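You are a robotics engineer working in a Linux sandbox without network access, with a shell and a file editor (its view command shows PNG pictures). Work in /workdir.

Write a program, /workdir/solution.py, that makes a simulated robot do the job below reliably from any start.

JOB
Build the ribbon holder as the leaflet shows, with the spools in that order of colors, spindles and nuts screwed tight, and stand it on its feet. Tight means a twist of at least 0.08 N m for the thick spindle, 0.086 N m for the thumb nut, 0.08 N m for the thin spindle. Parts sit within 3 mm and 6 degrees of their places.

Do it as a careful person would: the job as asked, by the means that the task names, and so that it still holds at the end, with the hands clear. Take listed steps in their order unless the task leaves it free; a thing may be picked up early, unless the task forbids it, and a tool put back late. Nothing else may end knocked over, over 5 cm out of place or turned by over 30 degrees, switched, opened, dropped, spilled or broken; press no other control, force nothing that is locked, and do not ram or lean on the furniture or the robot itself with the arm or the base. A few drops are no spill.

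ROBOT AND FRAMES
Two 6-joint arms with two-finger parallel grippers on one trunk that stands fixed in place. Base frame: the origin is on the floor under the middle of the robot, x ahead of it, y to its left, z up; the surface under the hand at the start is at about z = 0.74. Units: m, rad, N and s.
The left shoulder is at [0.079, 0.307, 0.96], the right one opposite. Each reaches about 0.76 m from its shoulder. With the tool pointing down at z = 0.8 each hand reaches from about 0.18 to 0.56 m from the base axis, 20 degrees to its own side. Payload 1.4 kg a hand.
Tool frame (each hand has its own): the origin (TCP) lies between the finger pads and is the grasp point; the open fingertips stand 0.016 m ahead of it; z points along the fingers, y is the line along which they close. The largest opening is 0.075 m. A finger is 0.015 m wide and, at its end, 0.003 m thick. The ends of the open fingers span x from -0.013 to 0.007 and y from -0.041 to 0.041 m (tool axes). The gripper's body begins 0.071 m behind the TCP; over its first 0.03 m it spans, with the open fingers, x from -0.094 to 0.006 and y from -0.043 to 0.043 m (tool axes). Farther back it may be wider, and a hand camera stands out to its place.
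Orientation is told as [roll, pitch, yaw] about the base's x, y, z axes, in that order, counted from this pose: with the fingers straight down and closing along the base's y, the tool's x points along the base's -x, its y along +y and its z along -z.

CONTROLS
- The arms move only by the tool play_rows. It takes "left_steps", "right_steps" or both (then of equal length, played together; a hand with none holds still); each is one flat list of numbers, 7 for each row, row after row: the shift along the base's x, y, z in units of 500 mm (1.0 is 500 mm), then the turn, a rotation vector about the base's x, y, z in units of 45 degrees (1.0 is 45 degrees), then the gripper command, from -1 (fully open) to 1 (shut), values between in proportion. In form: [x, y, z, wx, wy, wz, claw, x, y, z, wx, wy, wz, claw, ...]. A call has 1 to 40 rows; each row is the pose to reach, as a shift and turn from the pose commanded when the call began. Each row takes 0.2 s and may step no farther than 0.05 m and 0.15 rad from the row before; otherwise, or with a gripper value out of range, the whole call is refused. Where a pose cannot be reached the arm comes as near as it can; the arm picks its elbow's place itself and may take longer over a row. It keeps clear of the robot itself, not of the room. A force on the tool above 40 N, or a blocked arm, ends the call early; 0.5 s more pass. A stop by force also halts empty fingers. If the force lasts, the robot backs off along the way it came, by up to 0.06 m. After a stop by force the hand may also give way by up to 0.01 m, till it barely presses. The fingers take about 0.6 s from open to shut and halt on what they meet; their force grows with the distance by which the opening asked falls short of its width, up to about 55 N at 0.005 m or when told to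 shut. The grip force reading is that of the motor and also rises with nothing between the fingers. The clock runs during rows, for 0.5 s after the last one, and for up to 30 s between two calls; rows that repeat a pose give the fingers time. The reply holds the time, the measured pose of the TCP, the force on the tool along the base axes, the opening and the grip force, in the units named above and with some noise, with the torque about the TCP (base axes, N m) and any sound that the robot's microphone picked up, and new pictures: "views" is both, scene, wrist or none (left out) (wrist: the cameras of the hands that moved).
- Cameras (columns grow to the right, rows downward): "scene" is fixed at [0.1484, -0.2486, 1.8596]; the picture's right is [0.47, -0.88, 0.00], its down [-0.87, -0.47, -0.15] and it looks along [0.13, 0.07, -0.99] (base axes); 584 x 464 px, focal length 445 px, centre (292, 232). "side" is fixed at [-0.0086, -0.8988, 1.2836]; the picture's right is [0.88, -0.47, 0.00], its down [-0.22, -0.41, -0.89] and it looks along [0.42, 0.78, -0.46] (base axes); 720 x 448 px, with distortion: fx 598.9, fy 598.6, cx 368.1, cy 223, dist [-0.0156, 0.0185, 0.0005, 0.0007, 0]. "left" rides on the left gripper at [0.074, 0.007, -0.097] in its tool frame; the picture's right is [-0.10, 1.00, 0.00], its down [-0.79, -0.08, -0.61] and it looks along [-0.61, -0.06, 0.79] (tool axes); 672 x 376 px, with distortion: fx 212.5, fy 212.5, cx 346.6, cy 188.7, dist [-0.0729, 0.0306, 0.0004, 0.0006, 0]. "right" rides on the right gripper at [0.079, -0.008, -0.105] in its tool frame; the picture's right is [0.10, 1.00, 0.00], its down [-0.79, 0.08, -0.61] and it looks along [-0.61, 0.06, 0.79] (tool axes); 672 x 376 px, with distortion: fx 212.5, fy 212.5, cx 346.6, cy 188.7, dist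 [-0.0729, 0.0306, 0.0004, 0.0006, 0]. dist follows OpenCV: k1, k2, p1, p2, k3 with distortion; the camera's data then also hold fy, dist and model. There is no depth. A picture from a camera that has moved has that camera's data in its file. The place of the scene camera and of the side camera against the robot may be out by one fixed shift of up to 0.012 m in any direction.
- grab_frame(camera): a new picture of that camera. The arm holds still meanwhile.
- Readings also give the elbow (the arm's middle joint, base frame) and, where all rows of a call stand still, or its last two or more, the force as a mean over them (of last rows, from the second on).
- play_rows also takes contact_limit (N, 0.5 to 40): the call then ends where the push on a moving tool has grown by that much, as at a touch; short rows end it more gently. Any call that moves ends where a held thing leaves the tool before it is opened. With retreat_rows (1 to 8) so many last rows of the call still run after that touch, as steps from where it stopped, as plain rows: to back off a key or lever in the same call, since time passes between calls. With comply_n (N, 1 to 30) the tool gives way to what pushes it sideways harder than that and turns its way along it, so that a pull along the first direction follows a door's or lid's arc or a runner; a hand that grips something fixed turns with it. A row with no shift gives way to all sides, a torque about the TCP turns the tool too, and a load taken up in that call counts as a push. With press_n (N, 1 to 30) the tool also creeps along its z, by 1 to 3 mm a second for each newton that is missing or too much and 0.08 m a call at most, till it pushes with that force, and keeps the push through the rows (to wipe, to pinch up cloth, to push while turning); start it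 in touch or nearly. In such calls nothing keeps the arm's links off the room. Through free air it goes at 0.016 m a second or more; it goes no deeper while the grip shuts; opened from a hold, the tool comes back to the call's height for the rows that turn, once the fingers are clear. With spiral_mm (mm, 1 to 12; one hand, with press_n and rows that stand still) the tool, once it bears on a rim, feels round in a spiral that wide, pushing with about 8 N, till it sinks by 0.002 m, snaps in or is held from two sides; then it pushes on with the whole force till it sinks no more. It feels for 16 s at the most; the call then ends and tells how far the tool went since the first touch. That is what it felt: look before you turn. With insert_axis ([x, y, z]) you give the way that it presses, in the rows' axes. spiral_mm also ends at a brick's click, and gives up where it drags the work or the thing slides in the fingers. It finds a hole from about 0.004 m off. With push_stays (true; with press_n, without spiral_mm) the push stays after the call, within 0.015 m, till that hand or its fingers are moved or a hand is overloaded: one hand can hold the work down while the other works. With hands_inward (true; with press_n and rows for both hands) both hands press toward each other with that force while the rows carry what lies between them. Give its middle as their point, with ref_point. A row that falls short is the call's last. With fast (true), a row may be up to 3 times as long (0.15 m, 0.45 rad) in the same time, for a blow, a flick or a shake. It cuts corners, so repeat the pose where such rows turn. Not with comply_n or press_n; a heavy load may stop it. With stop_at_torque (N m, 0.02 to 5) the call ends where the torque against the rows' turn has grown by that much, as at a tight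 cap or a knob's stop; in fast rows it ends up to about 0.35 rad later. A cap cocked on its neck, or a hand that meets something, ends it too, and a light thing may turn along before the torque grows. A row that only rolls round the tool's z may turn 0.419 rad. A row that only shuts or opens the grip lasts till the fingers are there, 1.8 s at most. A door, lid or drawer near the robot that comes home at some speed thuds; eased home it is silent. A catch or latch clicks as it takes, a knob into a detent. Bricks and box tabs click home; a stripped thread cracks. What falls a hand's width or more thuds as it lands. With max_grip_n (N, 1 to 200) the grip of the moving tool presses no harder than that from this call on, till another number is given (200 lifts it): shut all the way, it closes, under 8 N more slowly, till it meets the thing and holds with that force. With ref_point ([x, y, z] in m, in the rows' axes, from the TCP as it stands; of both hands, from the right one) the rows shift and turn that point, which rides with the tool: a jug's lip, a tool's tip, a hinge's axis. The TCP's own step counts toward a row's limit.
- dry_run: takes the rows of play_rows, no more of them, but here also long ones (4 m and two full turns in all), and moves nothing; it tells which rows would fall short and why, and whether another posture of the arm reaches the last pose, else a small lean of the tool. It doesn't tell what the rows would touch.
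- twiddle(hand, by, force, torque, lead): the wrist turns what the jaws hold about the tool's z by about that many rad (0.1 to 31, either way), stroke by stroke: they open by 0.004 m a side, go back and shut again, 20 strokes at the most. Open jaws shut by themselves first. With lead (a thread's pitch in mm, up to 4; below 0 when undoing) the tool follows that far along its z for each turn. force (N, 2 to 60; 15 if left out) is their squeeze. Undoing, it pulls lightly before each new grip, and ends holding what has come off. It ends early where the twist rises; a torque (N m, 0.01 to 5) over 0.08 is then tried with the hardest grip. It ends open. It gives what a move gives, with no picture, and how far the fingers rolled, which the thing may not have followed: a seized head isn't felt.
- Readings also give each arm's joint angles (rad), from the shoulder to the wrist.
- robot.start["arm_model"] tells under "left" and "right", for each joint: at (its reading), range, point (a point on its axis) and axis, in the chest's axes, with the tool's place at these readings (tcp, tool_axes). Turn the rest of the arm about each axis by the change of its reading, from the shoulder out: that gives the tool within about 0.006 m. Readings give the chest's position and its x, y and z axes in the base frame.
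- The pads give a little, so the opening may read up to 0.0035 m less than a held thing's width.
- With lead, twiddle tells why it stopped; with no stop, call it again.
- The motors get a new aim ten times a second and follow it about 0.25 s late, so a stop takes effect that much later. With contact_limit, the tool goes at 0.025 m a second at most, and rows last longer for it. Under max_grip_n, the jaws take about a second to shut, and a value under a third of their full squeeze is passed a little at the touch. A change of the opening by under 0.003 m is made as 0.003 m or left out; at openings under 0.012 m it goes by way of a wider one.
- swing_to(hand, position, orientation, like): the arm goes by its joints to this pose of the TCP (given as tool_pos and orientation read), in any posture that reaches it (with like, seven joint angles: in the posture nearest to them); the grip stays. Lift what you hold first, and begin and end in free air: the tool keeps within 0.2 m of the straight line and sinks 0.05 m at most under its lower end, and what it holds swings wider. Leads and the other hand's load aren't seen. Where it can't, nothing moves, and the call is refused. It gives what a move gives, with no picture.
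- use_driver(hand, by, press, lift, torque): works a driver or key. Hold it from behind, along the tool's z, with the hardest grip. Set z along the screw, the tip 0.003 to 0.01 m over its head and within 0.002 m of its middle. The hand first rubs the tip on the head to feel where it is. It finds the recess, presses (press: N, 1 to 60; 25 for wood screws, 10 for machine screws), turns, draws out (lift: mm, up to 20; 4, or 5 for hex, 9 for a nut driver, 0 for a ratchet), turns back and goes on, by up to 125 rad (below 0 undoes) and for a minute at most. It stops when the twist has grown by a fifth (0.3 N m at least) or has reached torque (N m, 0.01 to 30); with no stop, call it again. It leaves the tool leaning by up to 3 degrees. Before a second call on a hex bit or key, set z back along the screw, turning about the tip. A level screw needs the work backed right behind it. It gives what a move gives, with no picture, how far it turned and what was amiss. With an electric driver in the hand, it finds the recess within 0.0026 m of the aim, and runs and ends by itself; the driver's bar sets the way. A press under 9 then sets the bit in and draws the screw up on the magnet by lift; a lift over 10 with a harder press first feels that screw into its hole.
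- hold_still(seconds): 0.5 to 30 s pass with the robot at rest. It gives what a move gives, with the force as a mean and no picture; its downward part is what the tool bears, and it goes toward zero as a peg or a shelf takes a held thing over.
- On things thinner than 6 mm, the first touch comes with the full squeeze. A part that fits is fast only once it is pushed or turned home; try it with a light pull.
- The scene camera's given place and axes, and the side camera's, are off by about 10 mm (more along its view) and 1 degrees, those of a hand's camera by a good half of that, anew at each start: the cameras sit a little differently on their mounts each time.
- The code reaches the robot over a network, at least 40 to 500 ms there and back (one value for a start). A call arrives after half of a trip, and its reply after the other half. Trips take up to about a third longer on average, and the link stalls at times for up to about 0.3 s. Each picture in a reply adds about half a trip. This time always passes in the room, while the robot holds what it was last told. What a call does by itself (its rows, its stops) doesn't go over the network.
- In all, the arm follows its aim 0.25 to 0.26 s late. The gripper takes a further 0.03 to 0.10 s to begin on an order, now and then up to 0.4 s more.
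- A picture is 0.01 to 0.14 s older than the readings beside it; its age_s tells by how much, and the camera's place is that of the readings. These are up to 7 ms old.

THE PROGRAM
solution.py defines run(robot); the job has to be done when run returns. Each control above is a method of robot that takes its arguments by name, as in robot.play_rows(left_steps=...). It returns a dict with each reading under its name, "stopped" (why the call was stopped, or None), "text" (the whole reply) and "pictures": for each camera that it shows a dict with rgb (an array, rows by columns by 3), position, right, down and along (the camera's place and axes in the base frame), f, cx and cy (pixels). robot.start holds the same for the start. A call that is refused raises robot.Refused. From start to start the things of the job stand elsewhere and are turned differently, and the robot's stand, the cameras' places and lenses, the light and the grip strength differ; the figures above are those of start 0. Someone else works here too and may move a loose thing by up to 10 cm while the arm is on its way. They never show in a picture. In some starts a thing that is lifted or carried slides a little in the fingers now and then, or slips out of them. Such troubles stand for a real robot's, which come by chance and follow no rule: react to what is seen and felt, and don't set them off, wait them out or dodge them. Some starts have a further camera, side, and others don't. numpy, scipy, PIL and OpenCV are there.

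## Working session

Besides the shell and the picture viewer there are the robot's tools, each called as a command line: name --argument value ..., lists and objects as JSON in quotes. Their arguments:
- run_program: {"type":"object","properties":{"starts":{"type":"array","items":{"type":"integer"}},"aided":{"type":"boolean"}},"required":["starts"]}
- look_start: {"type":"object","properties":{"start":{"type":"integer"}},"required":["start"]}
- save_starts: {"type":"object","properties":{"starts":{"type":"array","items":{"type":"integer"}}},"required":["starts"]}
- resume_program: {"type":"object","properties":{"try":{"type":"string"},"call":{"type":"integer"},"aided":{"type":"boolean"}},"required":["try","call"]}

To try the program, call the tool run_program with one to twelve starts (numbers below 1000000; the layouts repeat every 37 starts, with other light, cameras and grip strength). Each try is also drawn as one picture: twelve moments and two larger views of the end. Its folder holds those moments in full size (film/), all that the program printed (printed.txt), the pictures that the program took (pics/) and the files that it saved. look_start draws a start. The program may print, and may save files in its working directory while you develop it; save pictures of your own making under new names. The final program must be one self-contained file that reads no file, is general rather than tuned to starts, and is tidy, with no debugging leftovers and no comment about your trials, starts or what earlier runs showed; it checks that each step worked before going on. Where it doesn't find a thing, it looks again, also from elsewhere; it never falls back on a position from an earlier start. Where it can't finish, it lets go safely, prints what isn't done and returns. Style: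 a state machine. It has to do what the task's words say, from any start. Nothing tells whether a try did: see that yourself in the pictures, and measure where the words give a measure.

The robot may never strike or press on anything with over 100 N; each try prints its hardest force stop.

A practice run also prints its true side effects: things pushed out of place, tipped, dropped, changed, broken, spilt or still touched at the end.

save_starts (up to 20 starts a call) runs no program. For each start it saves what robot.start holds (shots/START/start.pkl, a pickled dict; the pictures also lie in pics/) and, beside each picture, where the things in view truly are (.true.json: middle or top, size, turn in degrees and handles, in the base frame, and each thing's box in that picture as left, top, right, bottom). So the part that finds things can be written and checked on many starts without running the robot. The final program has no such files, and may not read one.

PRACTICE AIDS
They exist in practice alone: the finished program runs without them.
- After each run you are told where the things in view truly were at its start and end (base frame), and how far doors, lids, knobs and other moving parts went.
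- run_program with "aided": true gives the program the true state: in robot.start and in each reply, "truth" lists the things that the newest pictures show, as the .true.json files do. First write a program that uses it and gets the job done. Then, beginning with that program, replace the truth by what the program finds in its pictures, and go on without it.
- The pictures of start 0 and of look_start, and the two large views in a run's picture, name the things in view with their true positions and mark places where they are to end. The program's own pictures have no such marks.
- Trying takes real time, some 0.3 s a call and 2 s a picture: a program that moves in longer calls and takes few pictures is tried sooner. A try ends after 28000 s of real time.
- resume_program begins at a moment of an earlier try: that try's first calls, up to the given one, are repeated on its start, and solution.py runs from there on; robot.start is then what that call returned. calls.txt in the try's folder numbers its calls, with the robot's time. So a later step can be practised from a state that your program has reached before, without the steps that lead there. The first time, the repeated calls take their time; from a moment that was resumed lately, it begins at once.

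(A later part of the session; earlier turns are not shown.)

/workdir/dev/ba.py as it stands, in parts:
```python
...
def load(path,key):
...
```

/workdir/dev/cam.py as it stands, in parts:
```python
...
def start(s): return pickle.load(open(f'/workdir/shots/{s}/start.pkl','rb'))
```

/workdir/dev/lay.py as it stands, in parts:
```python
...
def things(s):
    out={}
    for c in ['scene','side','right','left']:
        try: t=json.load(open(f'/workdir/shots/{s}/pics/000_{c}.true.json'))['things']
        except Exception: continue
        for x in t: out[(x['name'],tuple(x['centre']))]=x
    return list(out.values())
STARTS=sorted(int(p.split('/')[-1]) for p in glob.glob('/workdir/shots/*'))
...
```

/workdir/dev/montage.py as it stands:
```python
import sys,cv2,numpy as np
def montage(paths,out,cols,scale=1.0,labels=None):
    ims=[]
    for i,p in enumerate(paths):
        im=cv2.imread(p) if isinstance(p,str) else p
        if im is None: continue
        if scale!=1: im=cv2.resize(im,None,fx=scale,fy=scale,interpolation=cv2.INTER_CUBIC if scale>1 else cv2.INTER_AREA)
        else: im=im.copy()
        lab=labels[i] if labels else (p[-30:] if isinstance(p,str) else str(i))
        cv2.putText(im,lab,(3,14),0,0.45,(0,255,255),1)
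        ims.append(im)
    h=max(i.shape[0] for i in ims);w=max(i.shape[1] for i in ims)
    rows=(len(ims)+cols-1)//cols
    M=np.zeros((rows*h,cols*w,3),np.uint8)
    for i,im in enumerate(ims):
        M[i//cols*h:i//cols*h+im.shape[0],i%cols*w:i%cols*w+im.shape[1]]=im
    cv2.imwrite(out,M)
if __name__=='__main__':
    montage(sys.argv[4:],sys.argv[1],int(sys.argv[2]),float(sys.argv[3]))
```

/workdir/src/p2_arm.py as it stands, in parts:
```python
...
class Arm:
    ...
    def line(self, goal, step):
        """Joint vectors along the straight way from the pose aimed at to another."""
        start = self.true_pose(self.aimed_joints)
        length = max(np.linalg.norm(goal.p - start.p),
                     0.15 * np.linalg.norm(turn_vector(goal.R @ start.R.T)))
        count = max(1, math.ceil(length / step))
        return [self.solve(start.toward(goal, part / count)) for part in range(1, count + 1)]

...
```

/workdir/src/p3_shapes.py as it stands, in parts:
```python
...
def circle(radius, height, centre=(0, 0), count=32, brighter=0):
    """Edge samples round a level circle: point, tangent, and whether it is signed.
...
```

```bash
cd /workdir; cat src/p5_calibration.py src/p6_scene.py src/p7_survey.py src/p9_job.py
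```

```text
# ---------------------------------------------------------------------------
# Calibration of the arms and their cameras
# ---------------------------------------------------------------------------

FINGERTIPS = np.array([(0.005, -0.0385, 0.015), (0.005, 0.0385, 0.015)])
# Expected size of an arm's unknowns: joint offsets, sag, play, camera shift and turn.
DOUBTS = np.array([[0.04] * 6, [0, 0.003, 0.003, 0.006, 0.006, 0], [0, 0, 0, 0.006, 0.006, 0],
                   [0.01] * 3 + [0.012] * 3])


def fingertip_rays(views):
    """Directions of the open fingertips, which stay sharp in the mean of many pictures."""
    view, zoom, half = views[0], 4, 30
    mean = np.mean([np.log(v.rgb.mean(2, dtype=np.float32) + 10) for v in views], 0)
    tips = []
    for column, row in view.project(view.tool(FINGERTIPS)).round().astype(int):
        window = cv2.resize(mean[row - half:row + half, column - half:column + half], None,
                            fx=zoom, fy=zoom, interpolation=cv2.INTER_CUBIC)
        dark = window < (np.percentile(window, 3) + np.median(window)) / 2
        _, labels, stats, _ = cv2.connectedComponentsWithStats(dark.astype(np.uint8))
        finger = labels == 1 + stats[1:, cv2.CC_STAT_AREA].argmax()
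        top = finger.any(1).argmax()
        middle = np.nonzero(finger[top:top + zoom])[1].mean()
        tips.append((np.array([middle, top - 0.5]) + 0.5) / zoom - 0.5 + (column - half, row - half))
    return view.rays(tips)


def gather_sightings(views):
    """Each landmark's likeliest pose, and the sightings that agree with it."""
    poses, sightings = {}, []
    for name in sorted({name for view in views for name in view.marks}):
        seen = [(view, view.camera @ view.marks[name]) for view in views if name in view.marks]
        places = np.array([pose.p for _, pose in seen])
        ranges = np.array([np.linalg.norm(view.marks[name].p) for view, _ in seen])
        agree = np.linalg.norm(places[:, None] - places, axis=2) < 0.02 + 0.08 * ranges
        members = np.nonzero(agree[(agree @ ranges ** -2).argmax()])[0]
        poses[name] = seen[members[ranges[members].argmin()]][1]
        sightings += [(seen[i][0], name) for i in members]
    return poses, sightings


def calibrate(arms, views):
    """Adjusts arms, cameras and landmarks until all sightings agree.

    The landmarks are the spools and points of the threaded panel. Returns
    their poses and the median miss in pixels.
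    """
    poses, sightings = gather_sightings(views)
    if not poses:
        raise Trouble("no spool is to be seen")
    names = list(poses)
    heights = np.array([BOARD + (SPOOLS[name][1][4] if name in SPOOLS else PANEL) for name in names])
    free = DOUBTS > 0
    size = int(free.sum())
    data = []
    for arm in arms:
        mine = [(view, name) for view, name in sightings if view.arm is arm]
        data.append((np.reshape([view.joints for view, _ in mine], (-1, 6)),
                     np.array([names.index(name) for _, name in mine], int),
                     np.reshape([view.marks[name].p for view, name in mine], (-1, 3)),
                     fingertip_rays([view for view in views if view.arm is arm])))

    def unpack(x, index):
        values = np.zeros(DOUBTS.shape)
        values[free] = x[index * size:(index + 1) * size] * DOUBTS[free]
        return values[:3], nudged(arms[index].given_mount, values[3], np.eye(3))

    def misses(x):
        places = x[2 * size:].reshape(-1, 3) / 100
        rows = []
        for index, (joints, which, seen, tips) in enumerate(data):
            errors, mount = unpack(x, index)
            points, axes = chain(arms[index].hand, joints + joint_errors(errors, joints))
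            local = mount.inverse()(np.einsum("nji,nj->ni", axes, places[which] - points[-1]))
            ranges = np.linalg.norm(local, axis=1) / np.linalg.norm(seen, axis=1)
            rows.append(np.column_stack([400 * (unit(local) - unit(seen)), 20 * (ranges - 1)]))
            rows.append(np.pad(800 * (unit(mount.inverse()(FINGERTIPS)) - tips), ((0, 0), (0, 1))))
        rows.append(np.pad((places[:, 2] - heights)[:, None] / 0.0005, ((0, 0), (0, 3))))
        return np.vstack(rows)

    x = np.concatenate([np.zeros(2 * size)] + [100 * poses[name].p for name in names])
    prior = np.diag((np.arange(len(x)) < 2 * size) + 1e-4)
    for scale in (30, 15, 8, 4, 2, 2, 2, 2):
        miss = misses(x)
        slopes = np.array([(misses(x + 1e-4 * e) - miss).ravel() for e in np.eye(len(x))]) / 1e-4
        trust = np.repeat(1 / (1 + (miss ** 2).sum(1) / scale ** 2), 4)
        x = x - np.linalg.solve((slopes * trust) @ slopes.T + prior,
                                (slopes * trust) @ miss.ravel() + (prior > 1) @ x)
    for index, arm in enumerate(arms):
        arm.errors, arm.mount = unpack(x, index)
    for view in views:
        view.place()
    poses = gather_sightings(views)[0]
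    for name, place in zip(names, x[2 * size:].reshape(-1, 3) / 100):
        poses[name].p = place
    return poses, float(np.median(np.linalg.norm(misses(x)[:, :3], axis=1))) / 2

# ---------------------------------------------------------------------------
# The scene, and ways through it
# ---------------------------------------------------------------------------

BOARD_HALF = np.array([0.19, 0.44])
RACK_X, RACK_Y = -0.125, {"thick": -0.26, "thin": -0.31, "rail": -0.36}
ROOM = Thing("room", [box((-1, -2, 0), (2, 2, TABLE)), box((-0.3, -0.42, 0), (0.125, 0.42, 0.92)),
                      box((-0.1, -0.06, 0), (0.08, 0.06, 2))], pose=Pose())


def make_board(pose):
    """The board with its two racks and, behind it, the space of the leaflet."""
    outline = [BOARD_HALF * signs for signs in ((-1, -1), (1, -1), (1, 1), (-1, 1))]
    board = Thing("board", [Plate(outline, TABLE - BOARD, 0)], pose=pose)
    board.plain_solids = [
        box((-0.142, -0.385, 0), (-0.108, -0.235, 0.014)),
        box((-0.012, -0.355, 0), (0.022, -0.245, 0.017)),
        Solid([(x, y, z) for y in (-0.5, 0.5)
               for x, z in ((0.205, -0.01), (0.36, 0.25), (0.36, 0.8), (0.6, 0.8), (0.6, -0.01))])]
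    return board


def arm_points(arm, joints, opening):
    """Centres and radii of spheres that cover a hand, its load and its forearm."""
    joints = joints + joint_errors(arm.errors, joints)
    (_, elbow, wrist, hub, tcp), axes = chain(arm.hand, joints)
    tool = Pose(tcp, axes)
    skin = [finger.skin(0.008) + (0, side * opening / 2, 0) for side, finger in FINGERS.items()]
    skin.append(PALM.skin(0.014))
    if arm.load:
        skin += [arm.held(solid.skin(0.01)) for solid in arm.load.all_solids]
    camera = arm.mount((0, 0, -0.008))
    groups = [(tool(np.vstack(skin)), 0.0), (tool([camera]), 0.024),
              (tool(np.linspace(camera, (-0.01, 0, -0.12), 4)), 0.015),
              (np.linspace(tool((-0.044, 0, -0.12)), hub, 2), 0.045),
              (np.array([hub, wrist, hub + 0.04 * unit(wrist - elbow)]), 0.05),
              (np.linspace(wrist, elbow, 5), 0.045)]
    return (np.vstack([points for points, _ in groups]),
            np.concatenate([np.full(len(points), radius) for points, radius in groups]))


class Scene:
    """What is known of the things on the table."""

    def __init__(self, arms):
        self.arms, self.things, self.board = arms, {}, None

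    def standing(self, *but):
        """The things that are neither in a hand nor excepted."""
        held = [arm.load for arm in self.arms]
        return [thing for thing in self.things.values() if thing not in but and thing not in held]

    def clearance(self, arm, joints, opening=None, but=()):
        """The least gap between an arm and anything else, counted up to 0.05 m."""
        points, radii = arm_points(arm, joints, arm.opening if opening is None else opening)
        gap = 0.05
        low, high = points.min(0) - 0.1, points.max(0) + 0.1
        for thing in [ROOM, *([self.board] if self.board else []), *self.standing(*but)]:
            local = None
            for solid in thing.all_solids:
                middle = thing.pose(solid.middle)
                if np.linalg.norm(middle - middle.clip(low, high)) < solid.reach:
                    local = thing.pose.inverse()(points) if local is None else local
                    gap = min(gap, (solid.distance(local) - radii).min())
        for other in self.arms:
            if other is not arm and np.linalg.norm(other.pose.p - points[0]) < 0.5:
                theirs, sizes = arm_points(other, other.joints, other.opening)
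                mine, theirs = (np.vstack([np.column_stack(both)[:-16:6], np.column_stack(both)[-16:]])
                                for both in ((points, radii), (theirs, sizes)))
                gaps = cdist(mine[:, :3], theirs[:, :3]) - mine[:, 3:] - theirs[:, 3]
                gap = min(gap, gaps.min() - 0.005)
        return float(gap)

    def route(self, arm, goal, but=()):
        """Stations of a clear way from where an arm is to some joint readings."""
        start = arm.aimed_joints
        margins = [min(0.025, self.clearance(arm, end, but=but) - 0.003) for end in (start, goal)]
        ends = [forward(arm.hand, end).p for end in (start, goal)]

        def clear(first, second):
            for joints in arm.rows_to(first, second, 0.02):
                place = forward(arm.hand, joints).p
                need = min([0.025] + [margin + 0.15 * max(0, np.linalg.norm(place - end) - 0.03)
                                      for margin, end in zip(margins, ends)])
                if self.clearance(arm, joints, but=but) < need:
                    return False
            return True

        def escapes(joints):
            pose = forward(arm.hand, joints)
            raised = [inverse(arm.hand, pose.shifted(rise * UP)).clip(LOWEST_JOINTS, HIGHEST_JOINTS)
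                      for rise in (0.04, 0.09, 0.15)]
            drawn_in = [np.array([joints[0], *(q + part * (RESTING - q))[1:4], *joints[4:]])
                        for q, part in ((raised[0], 0.4), (raised[1], 1.0))]
            return [joints, *raised, *drawn_in, drawn_in[1] * (1, 1, 1, 1, 0, 0)]

        nodes = escapes(start) + escapes(goal)[::-1]
        queue, done = [(0.0, [0])], set()
        while queue:
            length, path = heapq.heappop(queue)
            if path[-1] in done or (len(path) > 1 and not clear(nodes[path[-2]], nodes[path[-1]])):
                continue
            if path[-1] == len(nodes) - 1:
                return [nodes[index] for index in path[1:]]
            done.add(path[-1])
            for index, node in enumerate(nodes):
                step = np.linalg.norm((node - nodes[path[-1]]) * (1, 1, 1, 0.6, 0.6, 0.3))
                heapq.heappush(queue, (length + step + 0.05, path + [index]))
        raise Trouble(f"there is no clear way for the {arm.hand} arm")

    def travel(self, arm, goal, but=()):
        """Takes an arm through free air to a pose or to joint readings."""
        joints = arm.solve(goal) if isinstance(goal, Pose) else goal
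        arm.follow(self.route(arm, joints, but), 0.03 if arm.load else 0.04)

    def view_from(self, arm, goal):
        self.travel(arm, goal)
        arm.shake([arm.aimed_joints], views="wrist")
        return arm.look()

    def park(self, arm):
        self.travel(arm, RESTING + (0.5 * np.sign(ROOT[arm.hand][1]), 0, 0, 0, 0, 0))

# ---------------------------------------------------------------------------
# Finding things
# ---------------------------------------------------------------------------

# Postures of the right arm, high over the table, from which to look first.
LOOKOUTS = np.array([
    (-0.75, 0.1, 1.8, 1.4, 0.1, -0.7), (-0.35, 0.45, 1.35, 1.45, 0.0, -1.2),
    (-0.1, -0.25, 2.0, 1.4, 0.0, 0.0), (0.15, 0.55, 1.2, 1.45, 0.15, 1.4),
    (0.45, 0.0, 1.85, 1.4, -0.15, 0.2), (0.6, 0.5, 1.15, 1.45, 0.0, -0.9),
    (0.95, 0.3, 1.5, 1.4, 0.0, 0.2)])
MIRROR = {"right": np.ones(6), "left": np.array([-1, 1, 1, 1, -1, -1])}
# How far a pose may be off: lying on the board, standing in a rack.
LYING = (0.01, 0.01, 0.001, 0.005, 0.005, 0.1)
STANDING = (0.01, 0.01, 0.001, 0.1, 0.1, 0.0)
PANEL_MARKS = {"panel 1": (-0.035, -0.07, 0), "panel 2": (-0.035, 0.07, 0), "panel 3": (0.035, 0, 0)}
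# The plain panel in its rack, in the board's frame.
RACKED = Pose((0.011, -0.3, 0.045), [(0, 0, 1), (0, -1, 0), (1, 0, 0)])


def nearest_views(views, thing, pose, count):
    """The views that show most of a thing, from closest by."""
    def worth(view):
        return len(view.outline(thing, pose)[0]) / np.linalg.norm(view.camera.p - pose.p)
    return sorted(views, key=worth)[-count:]


def pin_down(thing, views, start, reach, spread, others=(), yaws=(0.0,)):
    """A thing's pose within some reach of a guess, and the share of its edges met."""
    starts = [start.turned(about(2, yaw)) for yaw in yaws]
    pose, _ = search(thing, views, starts, grid(max(0.0015, reach / 20), reach, reach), others)
    pose, met, count = fit(thing, views, pose, spread, others)
    return pose, met * min(1.0, count / 24)


def find_flat_panel(panel, views):
    warmth = warmth_map(views, [BOARD + PANEL]).clip(0, 0.6)
    best = (0.0, None)
    for guess, _ in itertools.islice(footprints(
            warmth, panel.solids, -PANEL / 2, np.radians(np.arange(0, 360, 6))), 3):
        guess = guess.shifted((BOARD + PANEL) * UP)
        near = nearest_views(views, panel, guess, 3)
        for half_turn in (0, math.pi):
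            pose, met = pin_down(panel, near, guess.turned(about(2, half_turn)), 0.012, LYING)
            best = max(best, (met, pose), key=lambda pair: pair[0])
    return best[1] if best[0] > 0.4 else None


def find_board(views):
    """The board's pose, from the wood that stands in its racks and from its edges."""
    warmth = warmth_map(views, BOARD + np.array([0.04, 0.06, 0.08])).clip(0, 0.4)
    stock = [solid for name, y in RACK_Y.items() for solid in rod_solids(name, (RACK_X, y))]
    stock.append(Solid(RACKED(make_panel("plain panel").solids[0].corners)))
    board = Thing("board", make_board(None).solids)
    best = (0.0, None)
    for guess, _ in itertools.islice(footprints(
            warmth, stock, 0.06, np.radians(np.arange(-15, 16, 3))), 3):
        starts = [guess.shifted(BOARD * UP).turned(about(2, yaw), guess((-0.06, -0.3, 0)))
                  for yaw in np.radians(np.arange(-4, 4.1, 1))]
        pose, _ = search(board, views, starts, grid(0.004, 0.016, 0.024))
        pose, met, _ = fit(board, views, pose, LYING, reaches=(5, 3, 2, 1.5))
        best = max(best, (met, pose), key=lambda pair: pair[0])
        if met > 0.4:
            break
    return best[1] if best[0] > 0.2 else None


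def find_nuts(views, scene):
    """Poses of what looks like a thumb nut and is nothing else that is known."""
    known = [thing for thing in scene.standing() if thing.name != "nut"]
    warmth = warmth_map(views, [BOARD + 0.011], known).clip(0.5, 1.3)
    found = []
    for pose, contrast in footprints(warmth, [Cylinder(0.012, -1e-3, 1e-3)], 0, [0.0], 0.009):
        pose = pose.shifted((BOARD + NUT_HEIGHT) * UP)
        on_table = (np.abs(scene.board.pose.inverse()(pose.p)[:2]) < BOARD_HALF + (0.04, 0.1)).all()
        apart = all(solid.distance(thing.pose.inverse()(pose.p - 0.008 * UP)) > 0.008
                    for thing in known for solid in thing.solids)
        if contrast > 0.2 and on_table and apart:
            found.append(pose)
    return found


def mark_spools(view):
    view.marks.update({name: view.camera.inverse() @ pose
                       for name, pose in spot_spools(view).items()})


def mark_panel(view, panel, others):
    """Notes where a picture has the threaded panel, if it shows it well."""
    if np.linalg.norm(view.camera.p - panel.pose.p) > 0.45:
        return
    pose, _ = search(panel, [view], [panel.pose], grid(0.002, 0.02, 0.02), others)
    pose, met, count = fit(panel, [view], pose, (0.01,) * 3 + (0.03,) * 3, others)
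    if met > 0.7 and count > 110:
        view.marks.update({name: view.camera.inverse() @ pose @ Pose(point)
                           for name, point in PANEL_MARKS.items()})


def varied_postures(scene, arm, landmarks, count):
    """Postures, as unlike each other as may be, that show landmarks from near by."""
    random = np.random.default_rng(count)
    low, high = (-0.9, 0.1, 0.7, -0.5, -0.4, -1.8), (1.1, 1.2, 1.9, 0.25, 0.4, 1.8)
    choices = []
    for joints in random.uniform(low, high, (1500, 6)) * MIRROR[arm.hand]:
        joints[3] += math.pi - joints[1] - joints[2]
        tool = arm.true_pose(joints)
        if joint_room(joints) < 0.02 or not 0.82 < tool.p[2] < 0.96:
            continue
        x, y, z = (tool @ arm.mount).inverse()(landmarks).T
        shown = (np.abs(x) < 1.2 * z) & (-0.7 * z < y) & (y < 0.4 * np.abs(x) - 0.2 * z)
        worth = np.sqrt(np.sum(shown / np.maximum(np.sqrt(x * x + y * y + z * z), 0.22) ** 2))
        if shown.sum() >= 3 and scene.clearance(arm, joints) > 0.04:
            choices.append((joints, worth))
    chosen = []
    while choices and len(chosen) < count:
        chosen.append(max(choices, key=lambda choice: choice[1] * min(
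            [2.0] + [np.linalg.norm((choice[0] - joints) * (1.5, 2, 2, 2, 2, 0.6))
                     for joints in chosen]))[0])
    return sorted(chosen, key=lambda joints: joints[5])

# ---------------------------------------------------------------------------
# The job
# ---------------------------------------------------------------------------


class Job:
    """The state machine. Each state does a step, checks it and names the next."""

    def __init__(self, robot):
        self.link = Link(robot)
        self.left, self.right = self.arms = [Arm(self.link, hand) for hand in ("left", "right")]
        self.scene = Scene(self.arms)
        self.things = self.scene.things
        self.views = []

    def take_views(self, arm, postures):
        for joints in postures:
            self.views.append(self.scene.view_from(arm, joints))
            mark_spools(self.views[-1])
        self.scene.park(arm)

    def take_stock(self):
        """Calibrates the arms and lists the things that the pictures so far show."""
        poses, _ = calibrate(self.arms, self.views)
        panel = make_panel("threaded panel")
        panel.pose = find_flat_panel(panel, self.views)
        if panel.pose is None:
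            raise Trouble("the threaded panel is not to be seen")
        for view in self.views:
            mark_panel(view, panel, self.scene.standing(self.things.get(panel.name)))
        poses, miss = calibrate(self.arms, self.views)
        near = nearest_views(self.views, panel, panel.pose, 4)
        panel.pose, _ = pin_down(panel, near, panel.pose, 0.02, LYING)
        board = find_board(self.views)
        if board is None:
            raise Trouble("the board and its racks are not to be seen")
        self.scene.board = make_board(board)
        things = [panel, make_panel("plain panel", board @ RACKED)]
        things += [make_rod(name, board @ Pose((RACK_X, y, 0.012))) for name, y in RACK_Y.items()]
        things += [make_spool(name, SPOOLS[name][1], poses[name]) for name in SPOOLS if name in poses]
        self.things.clear()
        self.things.update({thing.name: thing for thing in things})
        for index, pose in enumerate(find_nuts(self.views, self.scene)[:2], 1):
            self.things[f"nut {index}"] = make_nut(pose)
        return np.array([pose.p for pose in poses.values()]), miss

    def survey(self):
        for arm in self.arms:
            self.scene.park(arm)
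            arm.shake([arm.aimed_joints])
        for arm in self.arms:
            self.take_views(arm, LOOKOUTS * MIRROR[arm.hand])
        landmarks, _ = self.take_stock()
        for arm in self.arms:
            self.take_views(arm, varied_postures(self.scene, arm, landmarks, 9))
        _, self.miss = self.take_stock()
        return "bring_panel"
```

```bash
cd /workdir; cat dev/mk.sh dev/harness.py dev/x6.py dev/off.py; ls runs
```

```text
#!/bin/bash
# usage: mk.sh experiment.py
cd /workdir; cat src/p*.py dev/harness.py dev/$1 > solution.py; python3 -m py_compile solution.py && echo built

# ---- dev harness ----
import pickle as _pk, time as _time, os as _os, sys as _sys, traceback as _tb
np.set_printoptions(suppress=True, linewidth=200, precision=4)
class Recorder:
    def __init__(s, robot):
        s._r = robot; s.start = robot.start; s.Refused = robot.Refused; s.n = 0
        s._f = open('log.pkl', 'wb'); s._dump('start', {}, robot.start); s.last_truth = robot.start.get('truth')
    def _dump(s, name, k, r):
        _pk.dump((name, k, r), s._f); s._f.flush()
    def __getattr__(s, name):
        if name.startswith('_'): raise AttributeError(name)
        def f(**k):
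            s.n += 1
            try: r = getattr(s._r, name)(**k)
            except s.Refused as e:
                s._dump(name, k, {'refused': str(e)}); raise
            s._dump(name, k, r); s.last_truth = r.get('truth') or s.last_truth
            return r
        return f
_LOGF = []
def log(*a):
    if not _LOGF: _LOGF.append(open('notes.txt', 'w'))
    print(*a, file=_LOGF[0], flush=True)
def mm(v): return np.round(np.asarray(v) * 1000, 1)
def deg(v): return np.round(np.degrees(v), 1)
def extra(r):
    keys = ('time_s', 'left', 'right_', 'chest', 'right joints')
    return [l for l in r['text'].split('\n') if not l.startswith(keys)]

import types as _types, glob as _glob
_mod = _types.ModuleType('<run_path>'); _mod.__dict__.update(globals()); _sys.modules.setdefault('<run_path>', _mod)
Link.__getstate__ = lambda s: {}
def _key(r): return '%07.1f_%.3f_%.3f' % (r['time_s'], r['right_tool_pos'][0], r['left_tool_pos'][1])
def checkpoint(job, tag):
    _mod.__dict__.update(globals()); _sys.modules['<run_path>'] = _mod
    _os.makedirs('ck', exist_ok=True); rec = job.link.robot
    views, job.views = job.views, []
    job._base = getattr(job, '_base', 0); job._n = job._base + rec.n; job._tag = tag; job._reply = {k: v for k, v in job.link.reply.items() if k != 'pictures'}
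    _pk.dump(job, open('ck/%04d_%s_%s.pkl' % (job._n, tag, _key(job._reply)), 'wb')); job.views = views
    log('CHECKPOINT', tag, 'call', job._n, 'time', job.link.reply['time_s'], 'cpu %.0f' % _time.process_time())
def restore(robot):
    _mod.__dict__.update(globals()); _sys.modules['<run_path>'] = _mod
    found = sorted(_glob.glob('/workdir/runs/*/ck/*_%s.pkl' % _key(robot.start))) if 'left_tool_pos' in robot.start else []
    job = _pk.load(open(found[-1] if found else open('/workdir/dev/resume.txt').read().strip(), 'rb'))
    job.link.robot = robot; job.link.reply = robot.start if 'left_tool_pos' in robot.start else job._reply; job._base = job._n
    log('RESUMED', job._tag, job._n, 'time', robot.start.get('time_s'), job._reply['time_s'])
    return job
def truths(job, names=None):
    out = []
    for t in job.link.robot.last_truth or []:
        if not names or any(n in t['name'] for n in names): out.append('%s %s y%s t%s' % (t['name'][:12], np.round(np.array(t['centre']) * 1000).astype(int), t['yaw'], t.get('tilt')))
    return ' | '.join(out)
def run(robot):
    try: experiment(Recorder(robot))
    except Exception as e:
        log(_tb.format_exc()); print('EXC', repr(e)[:200])
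def down(yaw): return about(2,yaw)@TOOL_DOWN
def state(job,arm,tag,names=None):
    r=job.link.reply
    log(tag,'n',job._base+job.link.robot.n,'t',r['time_s'],'p',mm(arm.pose.p),'tilt',deg(turn_vector(turn_between(-UP,arm.pose.axis)))[:2],'roll',deg(arm.joints[5]),'aim-p',mm(arm.aim.p-read_pose(r,arm.hand).p),'open',mm(arm.opening),'F',arm.reading('wrist_force'),'Mz',arm.reading('moment')[2],'grip',arm.reading('grasp_force'),extra(r))
    if names:
        if 'truth' not in r: job.link.robot.grab_frame(camera=arm.hand)
        log('     ',truths(job,names))
BAND=np.array([0.005,0.023,0.014,0.011,0.010,0.010])
def at_roll(arm,p,roll):
    yaw=bearing(p-ROOT[arm.hand])-roll
    for _ in range(3): yaw+=arm.solve(Pose(p,down(yaw)))[5]-roll
    return Pose(p,down(yaw))
def orbit(arm,p,r0,r1,step=0.2,sink=0.0,claws=None):
    n=math.ceil(abs(r1-r0)/step)
    Q=np.array([arm.solve(at_roll(arm,p-sink*k/n*UP,r0+(r1-r0)*k/n)) for k in range(n+1)])
    V=np.gradient(Q,axis=0)
    return list(Q+BAND*np.tanh(V/0.002))+[Q[-1]]
def experiment(robot):
    job=restore(robot); sc=job.scene; arm=job.right;rng=np.random.default_rng(0)
    for P,roll in(((0.43,-0.15,0.87),-1.7),((0.46,-0.05,0.86),0.9)):
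        g0=at_roll(arm,np.array(P),roll);sc.travel(arm,g0);q=arm.solve(g0);log('posture',deg(q))
        arm.shake([q]);offs=[]
        for k in range(3): arm.shake([q],free=False);offs.append(read_pose(job.link.reply,'right'))
        arm.aim=offs[0].toward(offs[1],0.5).toward(offs[2],0.33)
        for t in range(6):
            g=g0.shifted(np.r_[rng.uniform(-0.004,0.004,2),0.008*(-1)**t]);q=arm.solve(g)
            way=np.zeros(6);cmd=arm.joints;out=[]
            for it in range(5):
                e=q-arm.joints;need=np.sign(e)*(np.abs(e)>[0.001,0.002,0.003,0.002,0.002,0.004])
                same=(need==way)&(need!=0)
                new=np.where(same,cmd+e,np.where(need!=0,q+0.75*BAND*need,arm.joints+0.3*BAND*way))
                way=np.where(need!=0,need,0);cmd=new
                rows=[new,new+1e-9]
                arm.play(rows);out.append(mm(arm.pose.p-g.p))
            log(*out,mm(arm.joints-q))
import os; os.environ['OPENBLAS_NUM_THREADS']='1'
import glob,pickle,time,sys
for f in sorted(glob.glob('/workdir/src/p*.py')): exec(compile(open(f).read(),f,'exec'))
from montage import montage
np.set_printoptions(suppress=True, linewidth=200, precision=4)
def mm(v): return np.round(np.asarray(v) * 1000, 1)
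def deg(v): return np.round(np.degrees(v), 1)
def readlog(path):
    f=open(path,'rb');L=[]
    while True:
        try: x=pickle.load(f)
        except EOFError: break
        if isinstance(x,list): return [e[:3] for e in x]
        L.append(x)
    return L
class Fake:
    def __init__(s,start): s.start=start
def views_of(L):
    link=Link(Fake(L[0][2]));arms={h:Arm(link,h) for h in('left','right')};V=[]
    for i,(n,k,r) in enumerate(L):
        if 'left_tool_pos' in r: link.reply=r
        for h in arms:
            if h in (r.get('pictures') or {}):
                v=View(arms[h],r['pictures'][h]);v.i=i;v.truth=r.get('truth');V.append(v)
    return arms,V
def draw(view,items,zoom=2,others=(),crop=None):
    im=cv2.resize((255*(view.rgb[...,::-1]/255.)**0.75).astype(np.uint8),None,fx=zoom,fy=zoom,interpolation=cv2.INTER_CUBIC);U=[]
    for th,pose in items:
        pts,n,s=view.outline(th,pose,others)
        for u in view.project(pts):
            U.append(u);cv2.circle(im,tuple(np.round(((u+0.5)*zoom-0.5)*16).astype(int)),12,(0,255,0),-1,cv2.LINE_AA,4)
    if crop and U:
        c=((np.min(U,0)+np.max(U,0))/2*zoom).astype(int);im=np.pad(im,((crop,crop),(crop,crop),(0,0)))[c[1]+crop//2:c[1]+crop//2+crop,c[0]+crop//2:c[0]+crop//2+crop]
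    return im

import types
_mod=types.ModuleType('<run_path>');_mod.__dict__.update(globals());sys.modules['<run_path>']=_mod
def ckpt(path):
    j=pickle.load(open(path,'rb'));j.link.reply=j._reply;return j
def replay(run,ck):
    """views of a resumed run, with the checkpoint's calibration"""
    job=ckpt(ck);L=readlog(f'/workdir/runs/{run}/log.pkl');V=[]
    for i,(n,k,r) in enumerate(L):
        if 'left_tool_pos' in r: job.link.reply=r
        for a in job.arms:
            if a.hand in (r.get('pictures') or {}):
                v=View(a,r['pictures'][a.hand]);v.i=i;v.truth=r.get('truth');V.append(v)
    return job,L,V
def plot(series,w=430,h=330):
    im=np.full((h,w,3),255,np.uint8);X=np.concatenate([s[0] for s in series]);Y=np.concatenate([s[1] for s in series])
    f=lambda x,y:(int(30+(x-X.min())/np.ptp(X)*(w-40)),int(h-15-(y-Y.min())/np.ptp(Y)*(h-35)))
    for (x,y),c in zip(series,[(255,0,0),(0,0,255),(150,150,150),(0,160,0)]):
        P=[f(a,b) for a,b in zip(x,y)]
        for a,b in zip(P,P[1:]): cv2.line(im,a,b,c,1);cv2.circle(im,b,2,c,-1)
    cv2.putText(im,'x %.1f..%.1f y %.1f..%.1f'%(X.min(),X.max(),Y.min(),Y.max()),(40,14),0,0.45,(0,0,0),1);return im
003_start0
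004_start0
004_start21
004_start5
004_start7
005_start21
006_start21
006_start5
007_start7
008_start7
009_start1
009_start11
009_start14
009_start3
009_start55
009_start8
010_start11
010_start3
010_start55
010_start8
011_start0
011_start8
012_start0
013_start0
014_start0
015_start0
016_start0
017_start0
018_start0
019_start0
020_start0
```

View /workdir/start0/pics/000_scene.png

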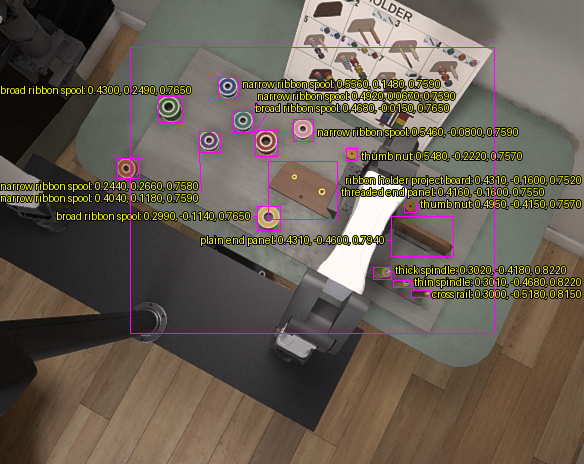

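View /workdir/start0/pics/000_side.png

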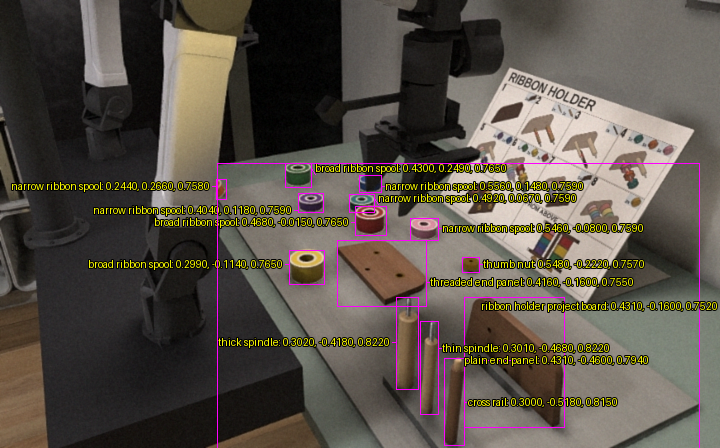

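```bash
cd /workdir; cat dev/x2.py dev/x3.py dev/x4.py dev/x5.py; cat dev/lay.py; ls runs/017_start0 runs/011_start0; cat runs/011_start0/notes.txt
```

```text
LOOKOUTS = np.array([(-0.7, 0.25, 1.6, 1.3, 0.1, 0.3), (-0.35, 0.45, 1.3, 1.3, -0.2, -0.9), (0.0, -0.1, 1.85, 1.3, 0.0, 0.0),
                     (0.1, 0.55, 1.1, 1.35, 0.2, 1.2), (0.5, 0.2, 1.65, 0.95, 0.0, -0.3), (0.6, 0.55, 1.05, 1.45, -0.3, -1.0), (0.95, 0.45, 1.3, 1.1, -0.15, 0.0)])
def experiment(robot):
    link=Link(robot);arms=[Arm(link,h) for h in('left','right')];S=Scene(arms);V=[]
    for a in arms: S.park(a);a.shake([a.aimed_joints])
    for a in arms:
        sg=np.array([-1,1,1,1,-1,-1]) if a.hand=='left' else 1
        for q in LOOKOUTS:
            V.append(S.view_from(a,q*sg));log(a.hand,a.pose.p,mm(a.joints-q*sg))
        S.park(a)
def experiment(robot):
    job=Job(robot);job.survey();checkpoint(job,'surveyed')
    log('miss',job.miss,[len(v.marks) for v in job.views])
    for a in job.arms: log(a.hand,deg(a.errors[0]),deg(a.errors[1][1:5]*10),deg(a.errors[2][3:5]),mm(a.mount.p))
    for n,t in job.things.items(): log(n,mm(t.pose.p),deg(angle_between(t.pose.axis,UP)))
def down(yaw): return about(2,yaw)@TOOL_DOWN
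def state(job,arm,tag):
    r=job.link.reply
    log(tag,'n',job._base+job.link.robot.n,'t',r['time_s'],'p',mm(arm.pose.p),'tilt',deg(turn_vector(turn_between(-UP,arm.pose.axis)))[:2],'aim-p',mm(arm.aim.p-read_pose(r,arm.hand).p),'open',mm(arm.opening),'F',arm.reading('wrist_force'),'grip',arm.reading('grasp_force'),extra(r))
def experiment(robot):
    job=restore(robot); sc=job.scene; arm=job.right; T=job.things
    rod=T['thick']; panel=T['threaded panel']
    yaw=bearing(rod.pose.p-ROOT['right'])
    arm.set_opening(0.042)
    views=[]
    for dy,dyaw in((0.0,0.9),(0,0)):
        goal=Pose(rod.pose((0,0,BODY-0.015)), down(yaw+dyaw))
        views.append(sc.view_from(arm, goal.shifted(0.07*UP)))
        state(job,arm,'above')
    p,met=pin_down(rod,views,rod.pose,0.01,STANDING,sc.standing(rod));log('rod',mm(p.p),mm(p.axis),met,mm(rod.pose.p));rod.pose=p
    goal=Pose(rod.pose((0,0,BODY-0.015)), down(yaw))
    arm.slide(goal,views='wrist');state(job,arm,'at');log(truths(job,['thick']))
    arm.set_opening(0,max_grip_n=20);state(job,arm,'shut')
    arm.shake([arm.aimed_joints],free=False,views='wrist');state(job,arm,'shaken');log(truths(job,['thick']))
    arm.load,arm.held=rod,arm.pose.inverse()@rod.pose
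    arm.slide(goal.shifted(0.04*UP),views='wrist');state(job,arm,'lifted');log(truths(job,['thick']))
    hole=panel.pose((*HOLE['thick'],0))
    yaw=bearing(hole-ROOT['right'])
    goal=Pose(hole+(BODY-0.015+0.01+0.008)*UP,down(yaw))
    sc.travel(arm,goal.shifted(0.02*UP));arm.settle(goal,views='wrist');state(job,arm,'over');log(truths(job,['thick','threaded']))
    checkpoint(job,'over')
def experiment(robot):
    job=restore(robot); sc=job.scene; arm=job.right; T=job.things
    rod=T['thick']; panel=T['threaded panel'];N=['thick','threaded']
    hole=panel.pose((*HOLE['thick'],0))
    p=hole+(BODY-0.015+0.01)*UP
    arm.aim=forward('right',arm.solve(at_roll(arm,p,-1.85)));arm.claw=1
    arm.set_opening(0,max_grip_n=55)
    low=p-0.04*UP
    arm.play([arm.solve(at_roll(arm,p-d*UP,-1.85)) for d in(0.008,0.016,0.025,0.032,0.04)])
    arm.play(orbit(arm,low,-1.85,0.6,0.1)[:-1])
    for i,r in enumerate(np.arange(0.7,1.95,0.08)):
        arm.play(orbit(arm,low,r-0.08,r,0.1)[1:2]*4);R=job.link.reply
        log('yaw %.1f lag %.1f Mz %.2f Fz %.1f z %.1f'%(deg(arm.pose.yaw),mm(wrap(arm.aim.yaw-read_pose(R,'right').yaw)),R['right_moment'][2],R['right_wrist_force'][2],mm(arm.pose.p[2])),extra(R))
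        if i%3==0: robot.grab_frame(camera='right');log('     ',truths(job,N))
import json,glob,pickle,numpy as np
def things(s):
    out={}
    for c in ['scene','side','right','left']:
        try: t=json.load(open(f'/workdir/shots/{s}/pics/000_{c}.true.json'))['things']
        except Exception: continue
        for x in t: out[(x['name'],tuple(x['centre']))]=x
    return list(out.values())
STARTS=sorted(int(p.split('/')[-1]) for p in glob.glob('/workdir/shots/*'))
if __name__=='__main__':
  for s in STARTS:
    T=things(s); st=pickle.load(open(f'/workdir/shots/{s}/start.pkl','rb'))
    g=lambda n:[t for t in T if t['name']==n]
    def f(n):
        a=g(n); return (a[0]['centre'],a[0]['yaw']) if a else None
    print(s,len(T),'side' in st['pictures'],f('ribbon holder project board'),f('threaded end panel'),f('plain end panel'),f('thick spindle'), st['chest position'])
runs/011_start0:
calls.txt
ck
film
film.png
log.pkl
notes.txt
pics
printed.txt
solution.py

runs/017_start0:
calls.txt
film
film.png
log.pkl
notes.txt
pics
printed.txt
solution.py
CHECKPOINT surveyed call 72 time 227.3 cpu 41
miss 0.3873814871598336 [3, 3, 5, 2, 5, 4, 4, 2, 0, 4, 1, 5, 3, 7, 5, 2, 10, 5, 6, 5, 8, 5, 4, 8, 10, 5, 5, 5, 8, 6, 7, 4]
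left [-0.4 -0.7  0.6  0.8 -0.   0.3] [ 0.8 -0.7  1.1  0.4] [0.3 0.3] [  86.5    9.8 -117. ]
right [-0.7 -1.1  0.5  1.4 -1.7 -3.3] [0.9 0.6 0.1 0.8] [0.2 0.3] [  82.8   -4.8 -100.6]
threaded panel [ 405.7 -161.1  761.6] 0.8
plain panel [ 427.3 -462.9  792.2] 91.2
thick [ 291.5 -420.   762.1] 1.2
thin [ 290.5 -470.   762.1] 1.2
rail [ 289.4 -520.   762. ] 1.2
pink [536.5 -81.6 768. ] 1.2
orange [233.2 265.4 769.5] 18.8
teal [484.1  64.6 768.5] 1.1
blue [547.8 145.2 767.7] 0.8
purple [396.3 116.  769.3] 1.5
red [459.5 -16.7 781.6] 2.4
yellow [ 289.1 -115.   783.6] 0.8
green [423.8 247.2 781.8] 1.1
nut 1 [ 537. -222.  765.] 0.0
nut 2 [ 483. -414.  765.] 0.0
```

```bash
cd /workdir; for d in runs/009_* runs/010_* runs/011_*; do echo $d $(stat -c '%y' $d/solution.py | cut -c12-19) $(stat -c '%w' $d/log.pkl | cut -c12-19) $(stat -c '%y' $d/log.pkl | cut -c12-19) $(stat -c '%y' $d/film.png | cut -c12-19) $(tail -1 $d/calls.txt | cut -c1-60); done; cat runs/011_start0/printed.txt | tail -20; nproc; free -g; ps aux --sort=-%cpu | head -8
```

```text
runs/009_start1 03:37:14 03:37:15 03:38:43 00:00:00 30 81.2 s play_rows
runs/009_start11 03:37:14 03:37:15 03:38:45 00:00:00 30 82.9 s play_rows
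runs/009_start14 03:37:14 03:37:15 03:38:51 00:00:00 30 87.2 s play_rows
runs/009_start3 03:37:59 03:38:00 03:39:23 00:00:00 30 84.8 s play_rows
runs/009_start55 03:37:58 03:37:59 03:39:29 00:00:00 30 92.1 s play_rows
runs/009_start8 03:37:18 03:37:19 03:38:46 00:00:00 30 82.7 s play_rows
runs/010_start11 03:40:32 03:40:33 03:42:05 00:00:00 34 94.3 s play_rows
runs/010_start3 03:40:30 03:40:31 03:42:01 00:00:00 34 96.3 s play_rows
runs/010_start55 03:40:32 03:40:33 03:42:08 00:00:00 34 103.6 s play_rows
runs/010_start8 03:40:32 03:40:33 03:41:59 00:00:00 34 93.9 s play_rows
runs/011_start0 03:47:40 03:47:41 03:51:14 00:00:00 72 227.3 s play_rows
runs/011_start8 03:47:45 03:47:46 03:51:11 00:00:00 72 222.2 s play_rows
2
               total        used        free      shared  buff/cache   available
Mem:               3           0           3           0           0           3
Swap:              0           0           0
USER       PID %CPU %MEM    VSZ   RSS TTY      STAT START   TIME COMMAND
agent     3545  3.8  0.0   5748  2972 ?        S    04:37   0:00 bash /dev/fd/3
root         1  0.3  0.3  65644 13152 ?        S<Ll 02:39   0:23 /process_api --firecracker-init --addr 0.0.0.0:2024 --max-ws-buffer-size 32768 --block-local-connections --log-vsock-port 5002 --control-vsock-port 5001 --listen-vsock-port 2024 --tcp-readiness-only --auth-required
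root       677  0.3  0.0      0     0 ?        I    02:39   0:22 [kdamond.0]
root        43  0.0  0.0      0     0 ?        SN   02:39   0:00 [khugepaged]
root      2529  0.0  0.0      0     0 ?        I    03:43   0:00 [kworker/1:1-events]
```

```bash
cd /workdir/dev; python3 - <<'E'
from lay import *
for s in STARTS:
    T=things(s); g=lambda n:[t for t in T if t['name']==n]
    b=g('ribbon holder project board')[0]; p=g('threaded end panel')
    c=np.array(b['centre']); 
    r=lambda y:np.hypot(c[0]-0.015-0.06,c[1]-y)
    print(s,c[:2],b['yaw'],'rR %.3f rL %.3f'%(r(-0.3),r(0.3)), (p[0]['yaw'] if p else None), end=' | ' if s%2==0 else '\n')
E
cat /workdir/shots/0/pics/000_scene.true.json | head -c 1500
```

```text
0 [ 0.431 -0.16 ] -91.0 rR 0.383 rL 0.582 -91.0 | 1 [ 0.546 -0.114] -90.0 rR 0.506 rL 0.627 -90.0
2 [0.5  0.01] -90.0 rR 0.526 rL 0.515 -90.0 | 3 [0.495 0.088] -91.0 rR 0.572 rL 0.470 -91.0
4 [0.423 0.037] -86.0 rR 0.484 rL 0.436 -86.0 | 5 [0.439 0.035] -91.0 rR 0.495 rL 0.450 -91.0
6 [ 0.439 -0.028] -91.0 rR 0.454 rL 0.490 -91.0 | 7 [0.394 0.033] -90.0 rR 0.461 rL 0.416 -90.0
8 [0.552 0.068] -91.0 rR 0.602 rL 0.530 -91.0 | 9 [0.503 0.026] -90.0 rR 0.538 rL 0.508 -90.0
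10 [ 0.522 -0.117] -91.0 rR 0.483 rL 0.611 -91.0 | 11 [ 0.432 -0.192] -88.0 rR 0.373 rL 0.608 -88.0
12 [ 0.499 -0.071] -91.0 rR 0.482 rL 0.563 -91.0 | 13 [0.484 0.077] -91.0 rR 0.556 rL 0.466 -91.0
14 [0.533 0.046] -88.0 rR 0.574 rL 0.524 -88.0 | {"time_s": 0.0, "things": [{"name": "threaded end panel", "centre": [0.416, -0.16, 0.755], "size": [0.176, 0.09, 0.012], "yaw": -91.0, "tilt": 0, "foot_top_z": [0.749, 0.761], "box": [268, 161, 337, 219]}, {"name": "broad ribbon spool", "centre": [0.468, -0.015, 0.765], "size": [0.056, 0.056, 0.033], "yaw": -87.0, "tilt": 0, "foot_top_z": [0.749, 0.782], "box": [255, 130, 277, 156]}, {"name": "broad ribbon spool", "centre": [0.299, -0.114, 0.765], "size": [0.056, 0.056, 0.033], "yaw": -2.0, "tilt": 0, "foot_top_z": [0.749, 0.782], "box": [257, 206, 280, 230]}, {"name": "broad ribbon spool", "centre": [0.43, 0.249, 0.765], "size": [0.056, 0.056, 0.033], "yaw": 138.0, "tilt": 0, "foot_top_z": [0.749, 0.782], "box": [158, 96, 182, 122]}, {"name": "narrow ribbon spool", "centre": [0.546, -0.08, 0.759], "size": [0.05, 0.05, 0.02], "yaw": 7.0, "tilt": 0, "foot_top_z": [0.749, 0.769], "box": [293, 119, 313, 141]}, {"name": "narrow ribbon spool", "centre": [0.244, 0.266, 0.758], "size": [0.05, 0.05, 0.02], "yaw": 164.0, "tilt": 22, "foot_top_z": [0.738, 0.779], "box": [117, 158, 139, 178]}, {"name": "narrow ribbon spool", "centre": [0.492, 0.067, 0.759], "size": [0.05, 0.05, 0.02], "yaw": 159.0, "tilt": 0, "foot_top_z": [0.749, 0.769], "box": [233, 111, 253, 132]}, {"name": "narrow ribbon spool", "centre": [0.556, 0.148, 0.759], "size": [0.05, 0.05, 0.02], "yaw": 87.0, "tilt": 0, "foot_top_z": [0.749, 0.769], "box": [218, 77, 238, 99]}, {"name": "narrow ribbon spool", "centre": [0.40Traceback (most recent call last):
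  File "<stdin>", line 4, in <module>
IndexError: list index out of range
```

```bash
cd /workdir/dev; cat montage.py; python3 - <<'E'
import cv2,numpy as np,pickle
ims=[]
for s in (8,14,23,1,3,7):
    st=pickle.load(open(f'/workdir/shots/{s}/start.pkl','rb'));p=st['pictures']['scene'];im=p['rgb'][...,::-1].copy()
    xs=np.arange(0.9,-0.05,-0.0025);ys=np.arange(0.65,-0.8,-0.0025);X,Y=np.meshgrid(xs,ys,indexing='ij')
    P=np.dstack([X,Y,np.full_like(X,0.745)])-p['position'];z=P@p['along']
    o=cv2.remap(im,(p['cx']+p['f']*(P@p['right'])/z).astype('f'),(p['cy']+p['f']*(P@p['down'])/z).astype('f'),1)
    o=(255*(o/255.)**0.7).astype(np.uint8)
    f=lambda x,y:(int((0.65-y)/0.0025),int((0.9-x)/0.0025))
    for y,c in((0.3,(255,0,0)),(-0.3,(0,0,255))):
        for r in (0.42,0.52): cv2.circle(o,f(0.06,y),int(r/0.0025),c,1)
    cv2.line(o,f(0.2,0.6),f(0.2,-0.7),(0,255,0),1);cv2.putText(o,str(s),(5,20),0,0.7,(255,255,255),2);ims.append(o)
cv2.imwrite('/tmp/a.png',np.vstack([np.hstack(ims[:3]),np.hstack(ims[3:])]))
E
```

```text
import sys,cv2,numpy as np
def montage(paths,out,cols,scale=1.0,labels=None):
    ims=[]
    for i,p in enumerate(paths):
        im=cv2.imread(p) if isinstance(p,str) else p
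        if im is None: continue
        if scale!=1: im=cv2.resize(im,None,fx=scale,fy=scale,interpolation=cv2.INTER_CUBIC if scale>1 else cv2.INTER_AREA)
        else: im=im.copy()
        lab=labels[i] if labels else (p[-30:] if isinstance(p,str) else str(i))
        cv2.putText(im,lab,(3,14),0,0.45,(0,255,255),1)
        ims.append(im)
    h=max(i.shape[0] for i in ims);w=max(i.shape[1] for i in ims)
    rows=(len(ims)+cols-1)//cols
    M=np.zeros((rows*h,cols*w,3),np.uint8)
    for i,im in enumerate(ims):
        M[i//cols*h:i//cols*h+im.shape[0],i%cols*w:i%cols*w+im.shape[1]]=im
    cv2.imwrite(out,M)
if __name__=='__main__':
    montage(sys.argv[4:],sys.argv[1],int(sys.argv[2]),float(sys.argv[3]))
```

View /tmp/a.png

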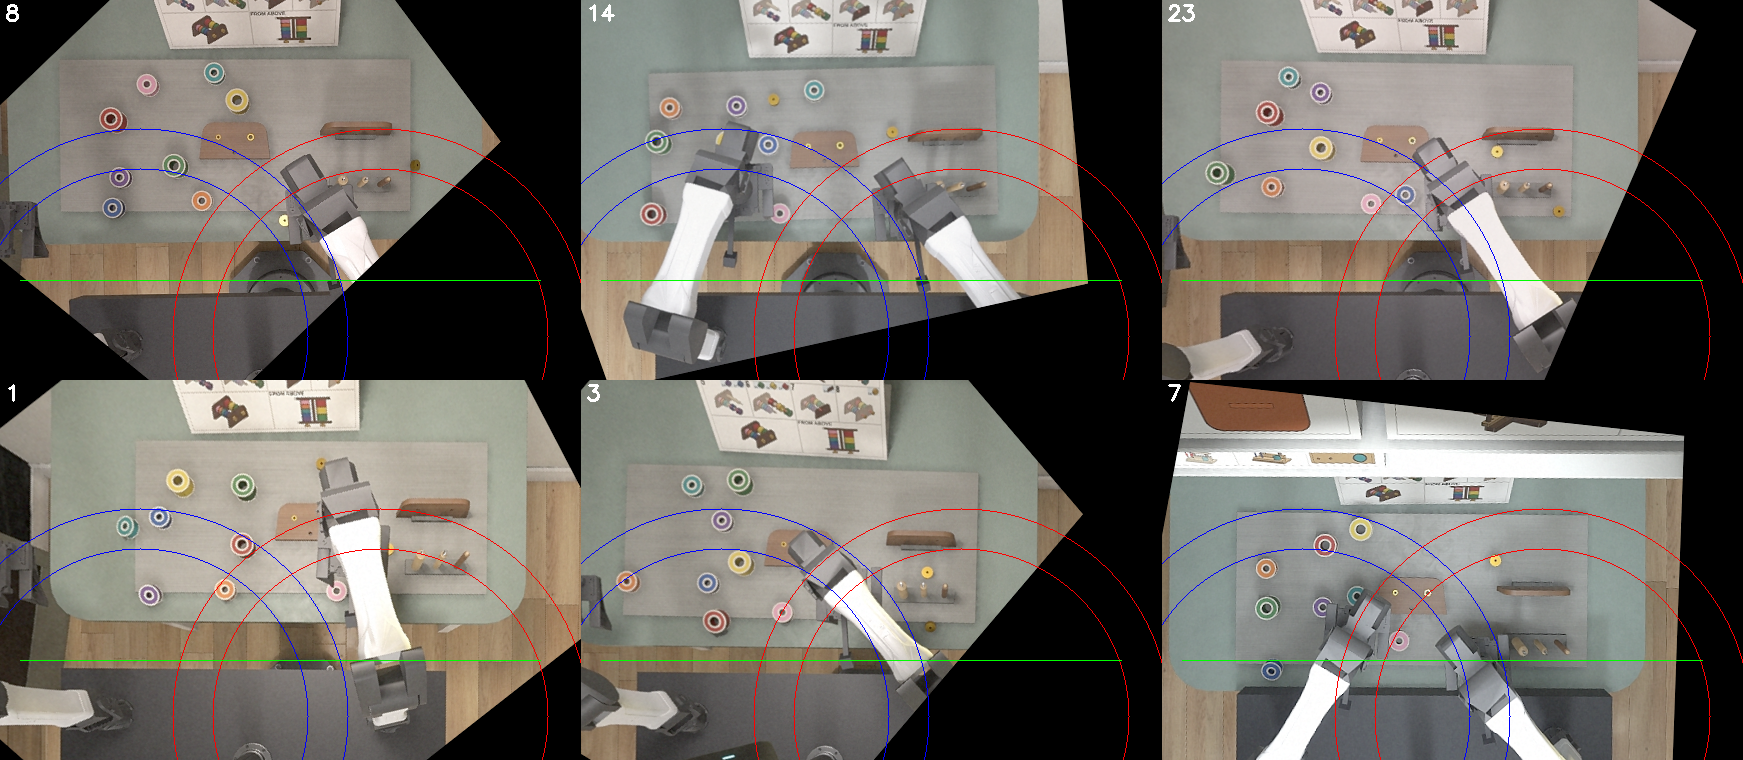

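```bash
cd /workdir/dev; python3 - <<'E'
import cv2,numpy as np,pickle,glob
from montage import montage
from lay import STARTS
ims=[pickle.load(open(f'/workdir/shots/{s}/start.pkl','rb'))['pictures']['scene']['rgb'][...,::-1].copy() for s in STARTS]
montage(ims,'/tmp/a.png',8,0.36,[str(s) for s in STARTS])
st=pickle.load(open(f'/workdir/shots/7/start.pkl','rb'))
montage([p['rgb'][...,::-1].copy() for p in st['pictures'].values()],'/tmp/b.png',2,0.9,list(st['pictures']))
E
```

```text
(no output)
```

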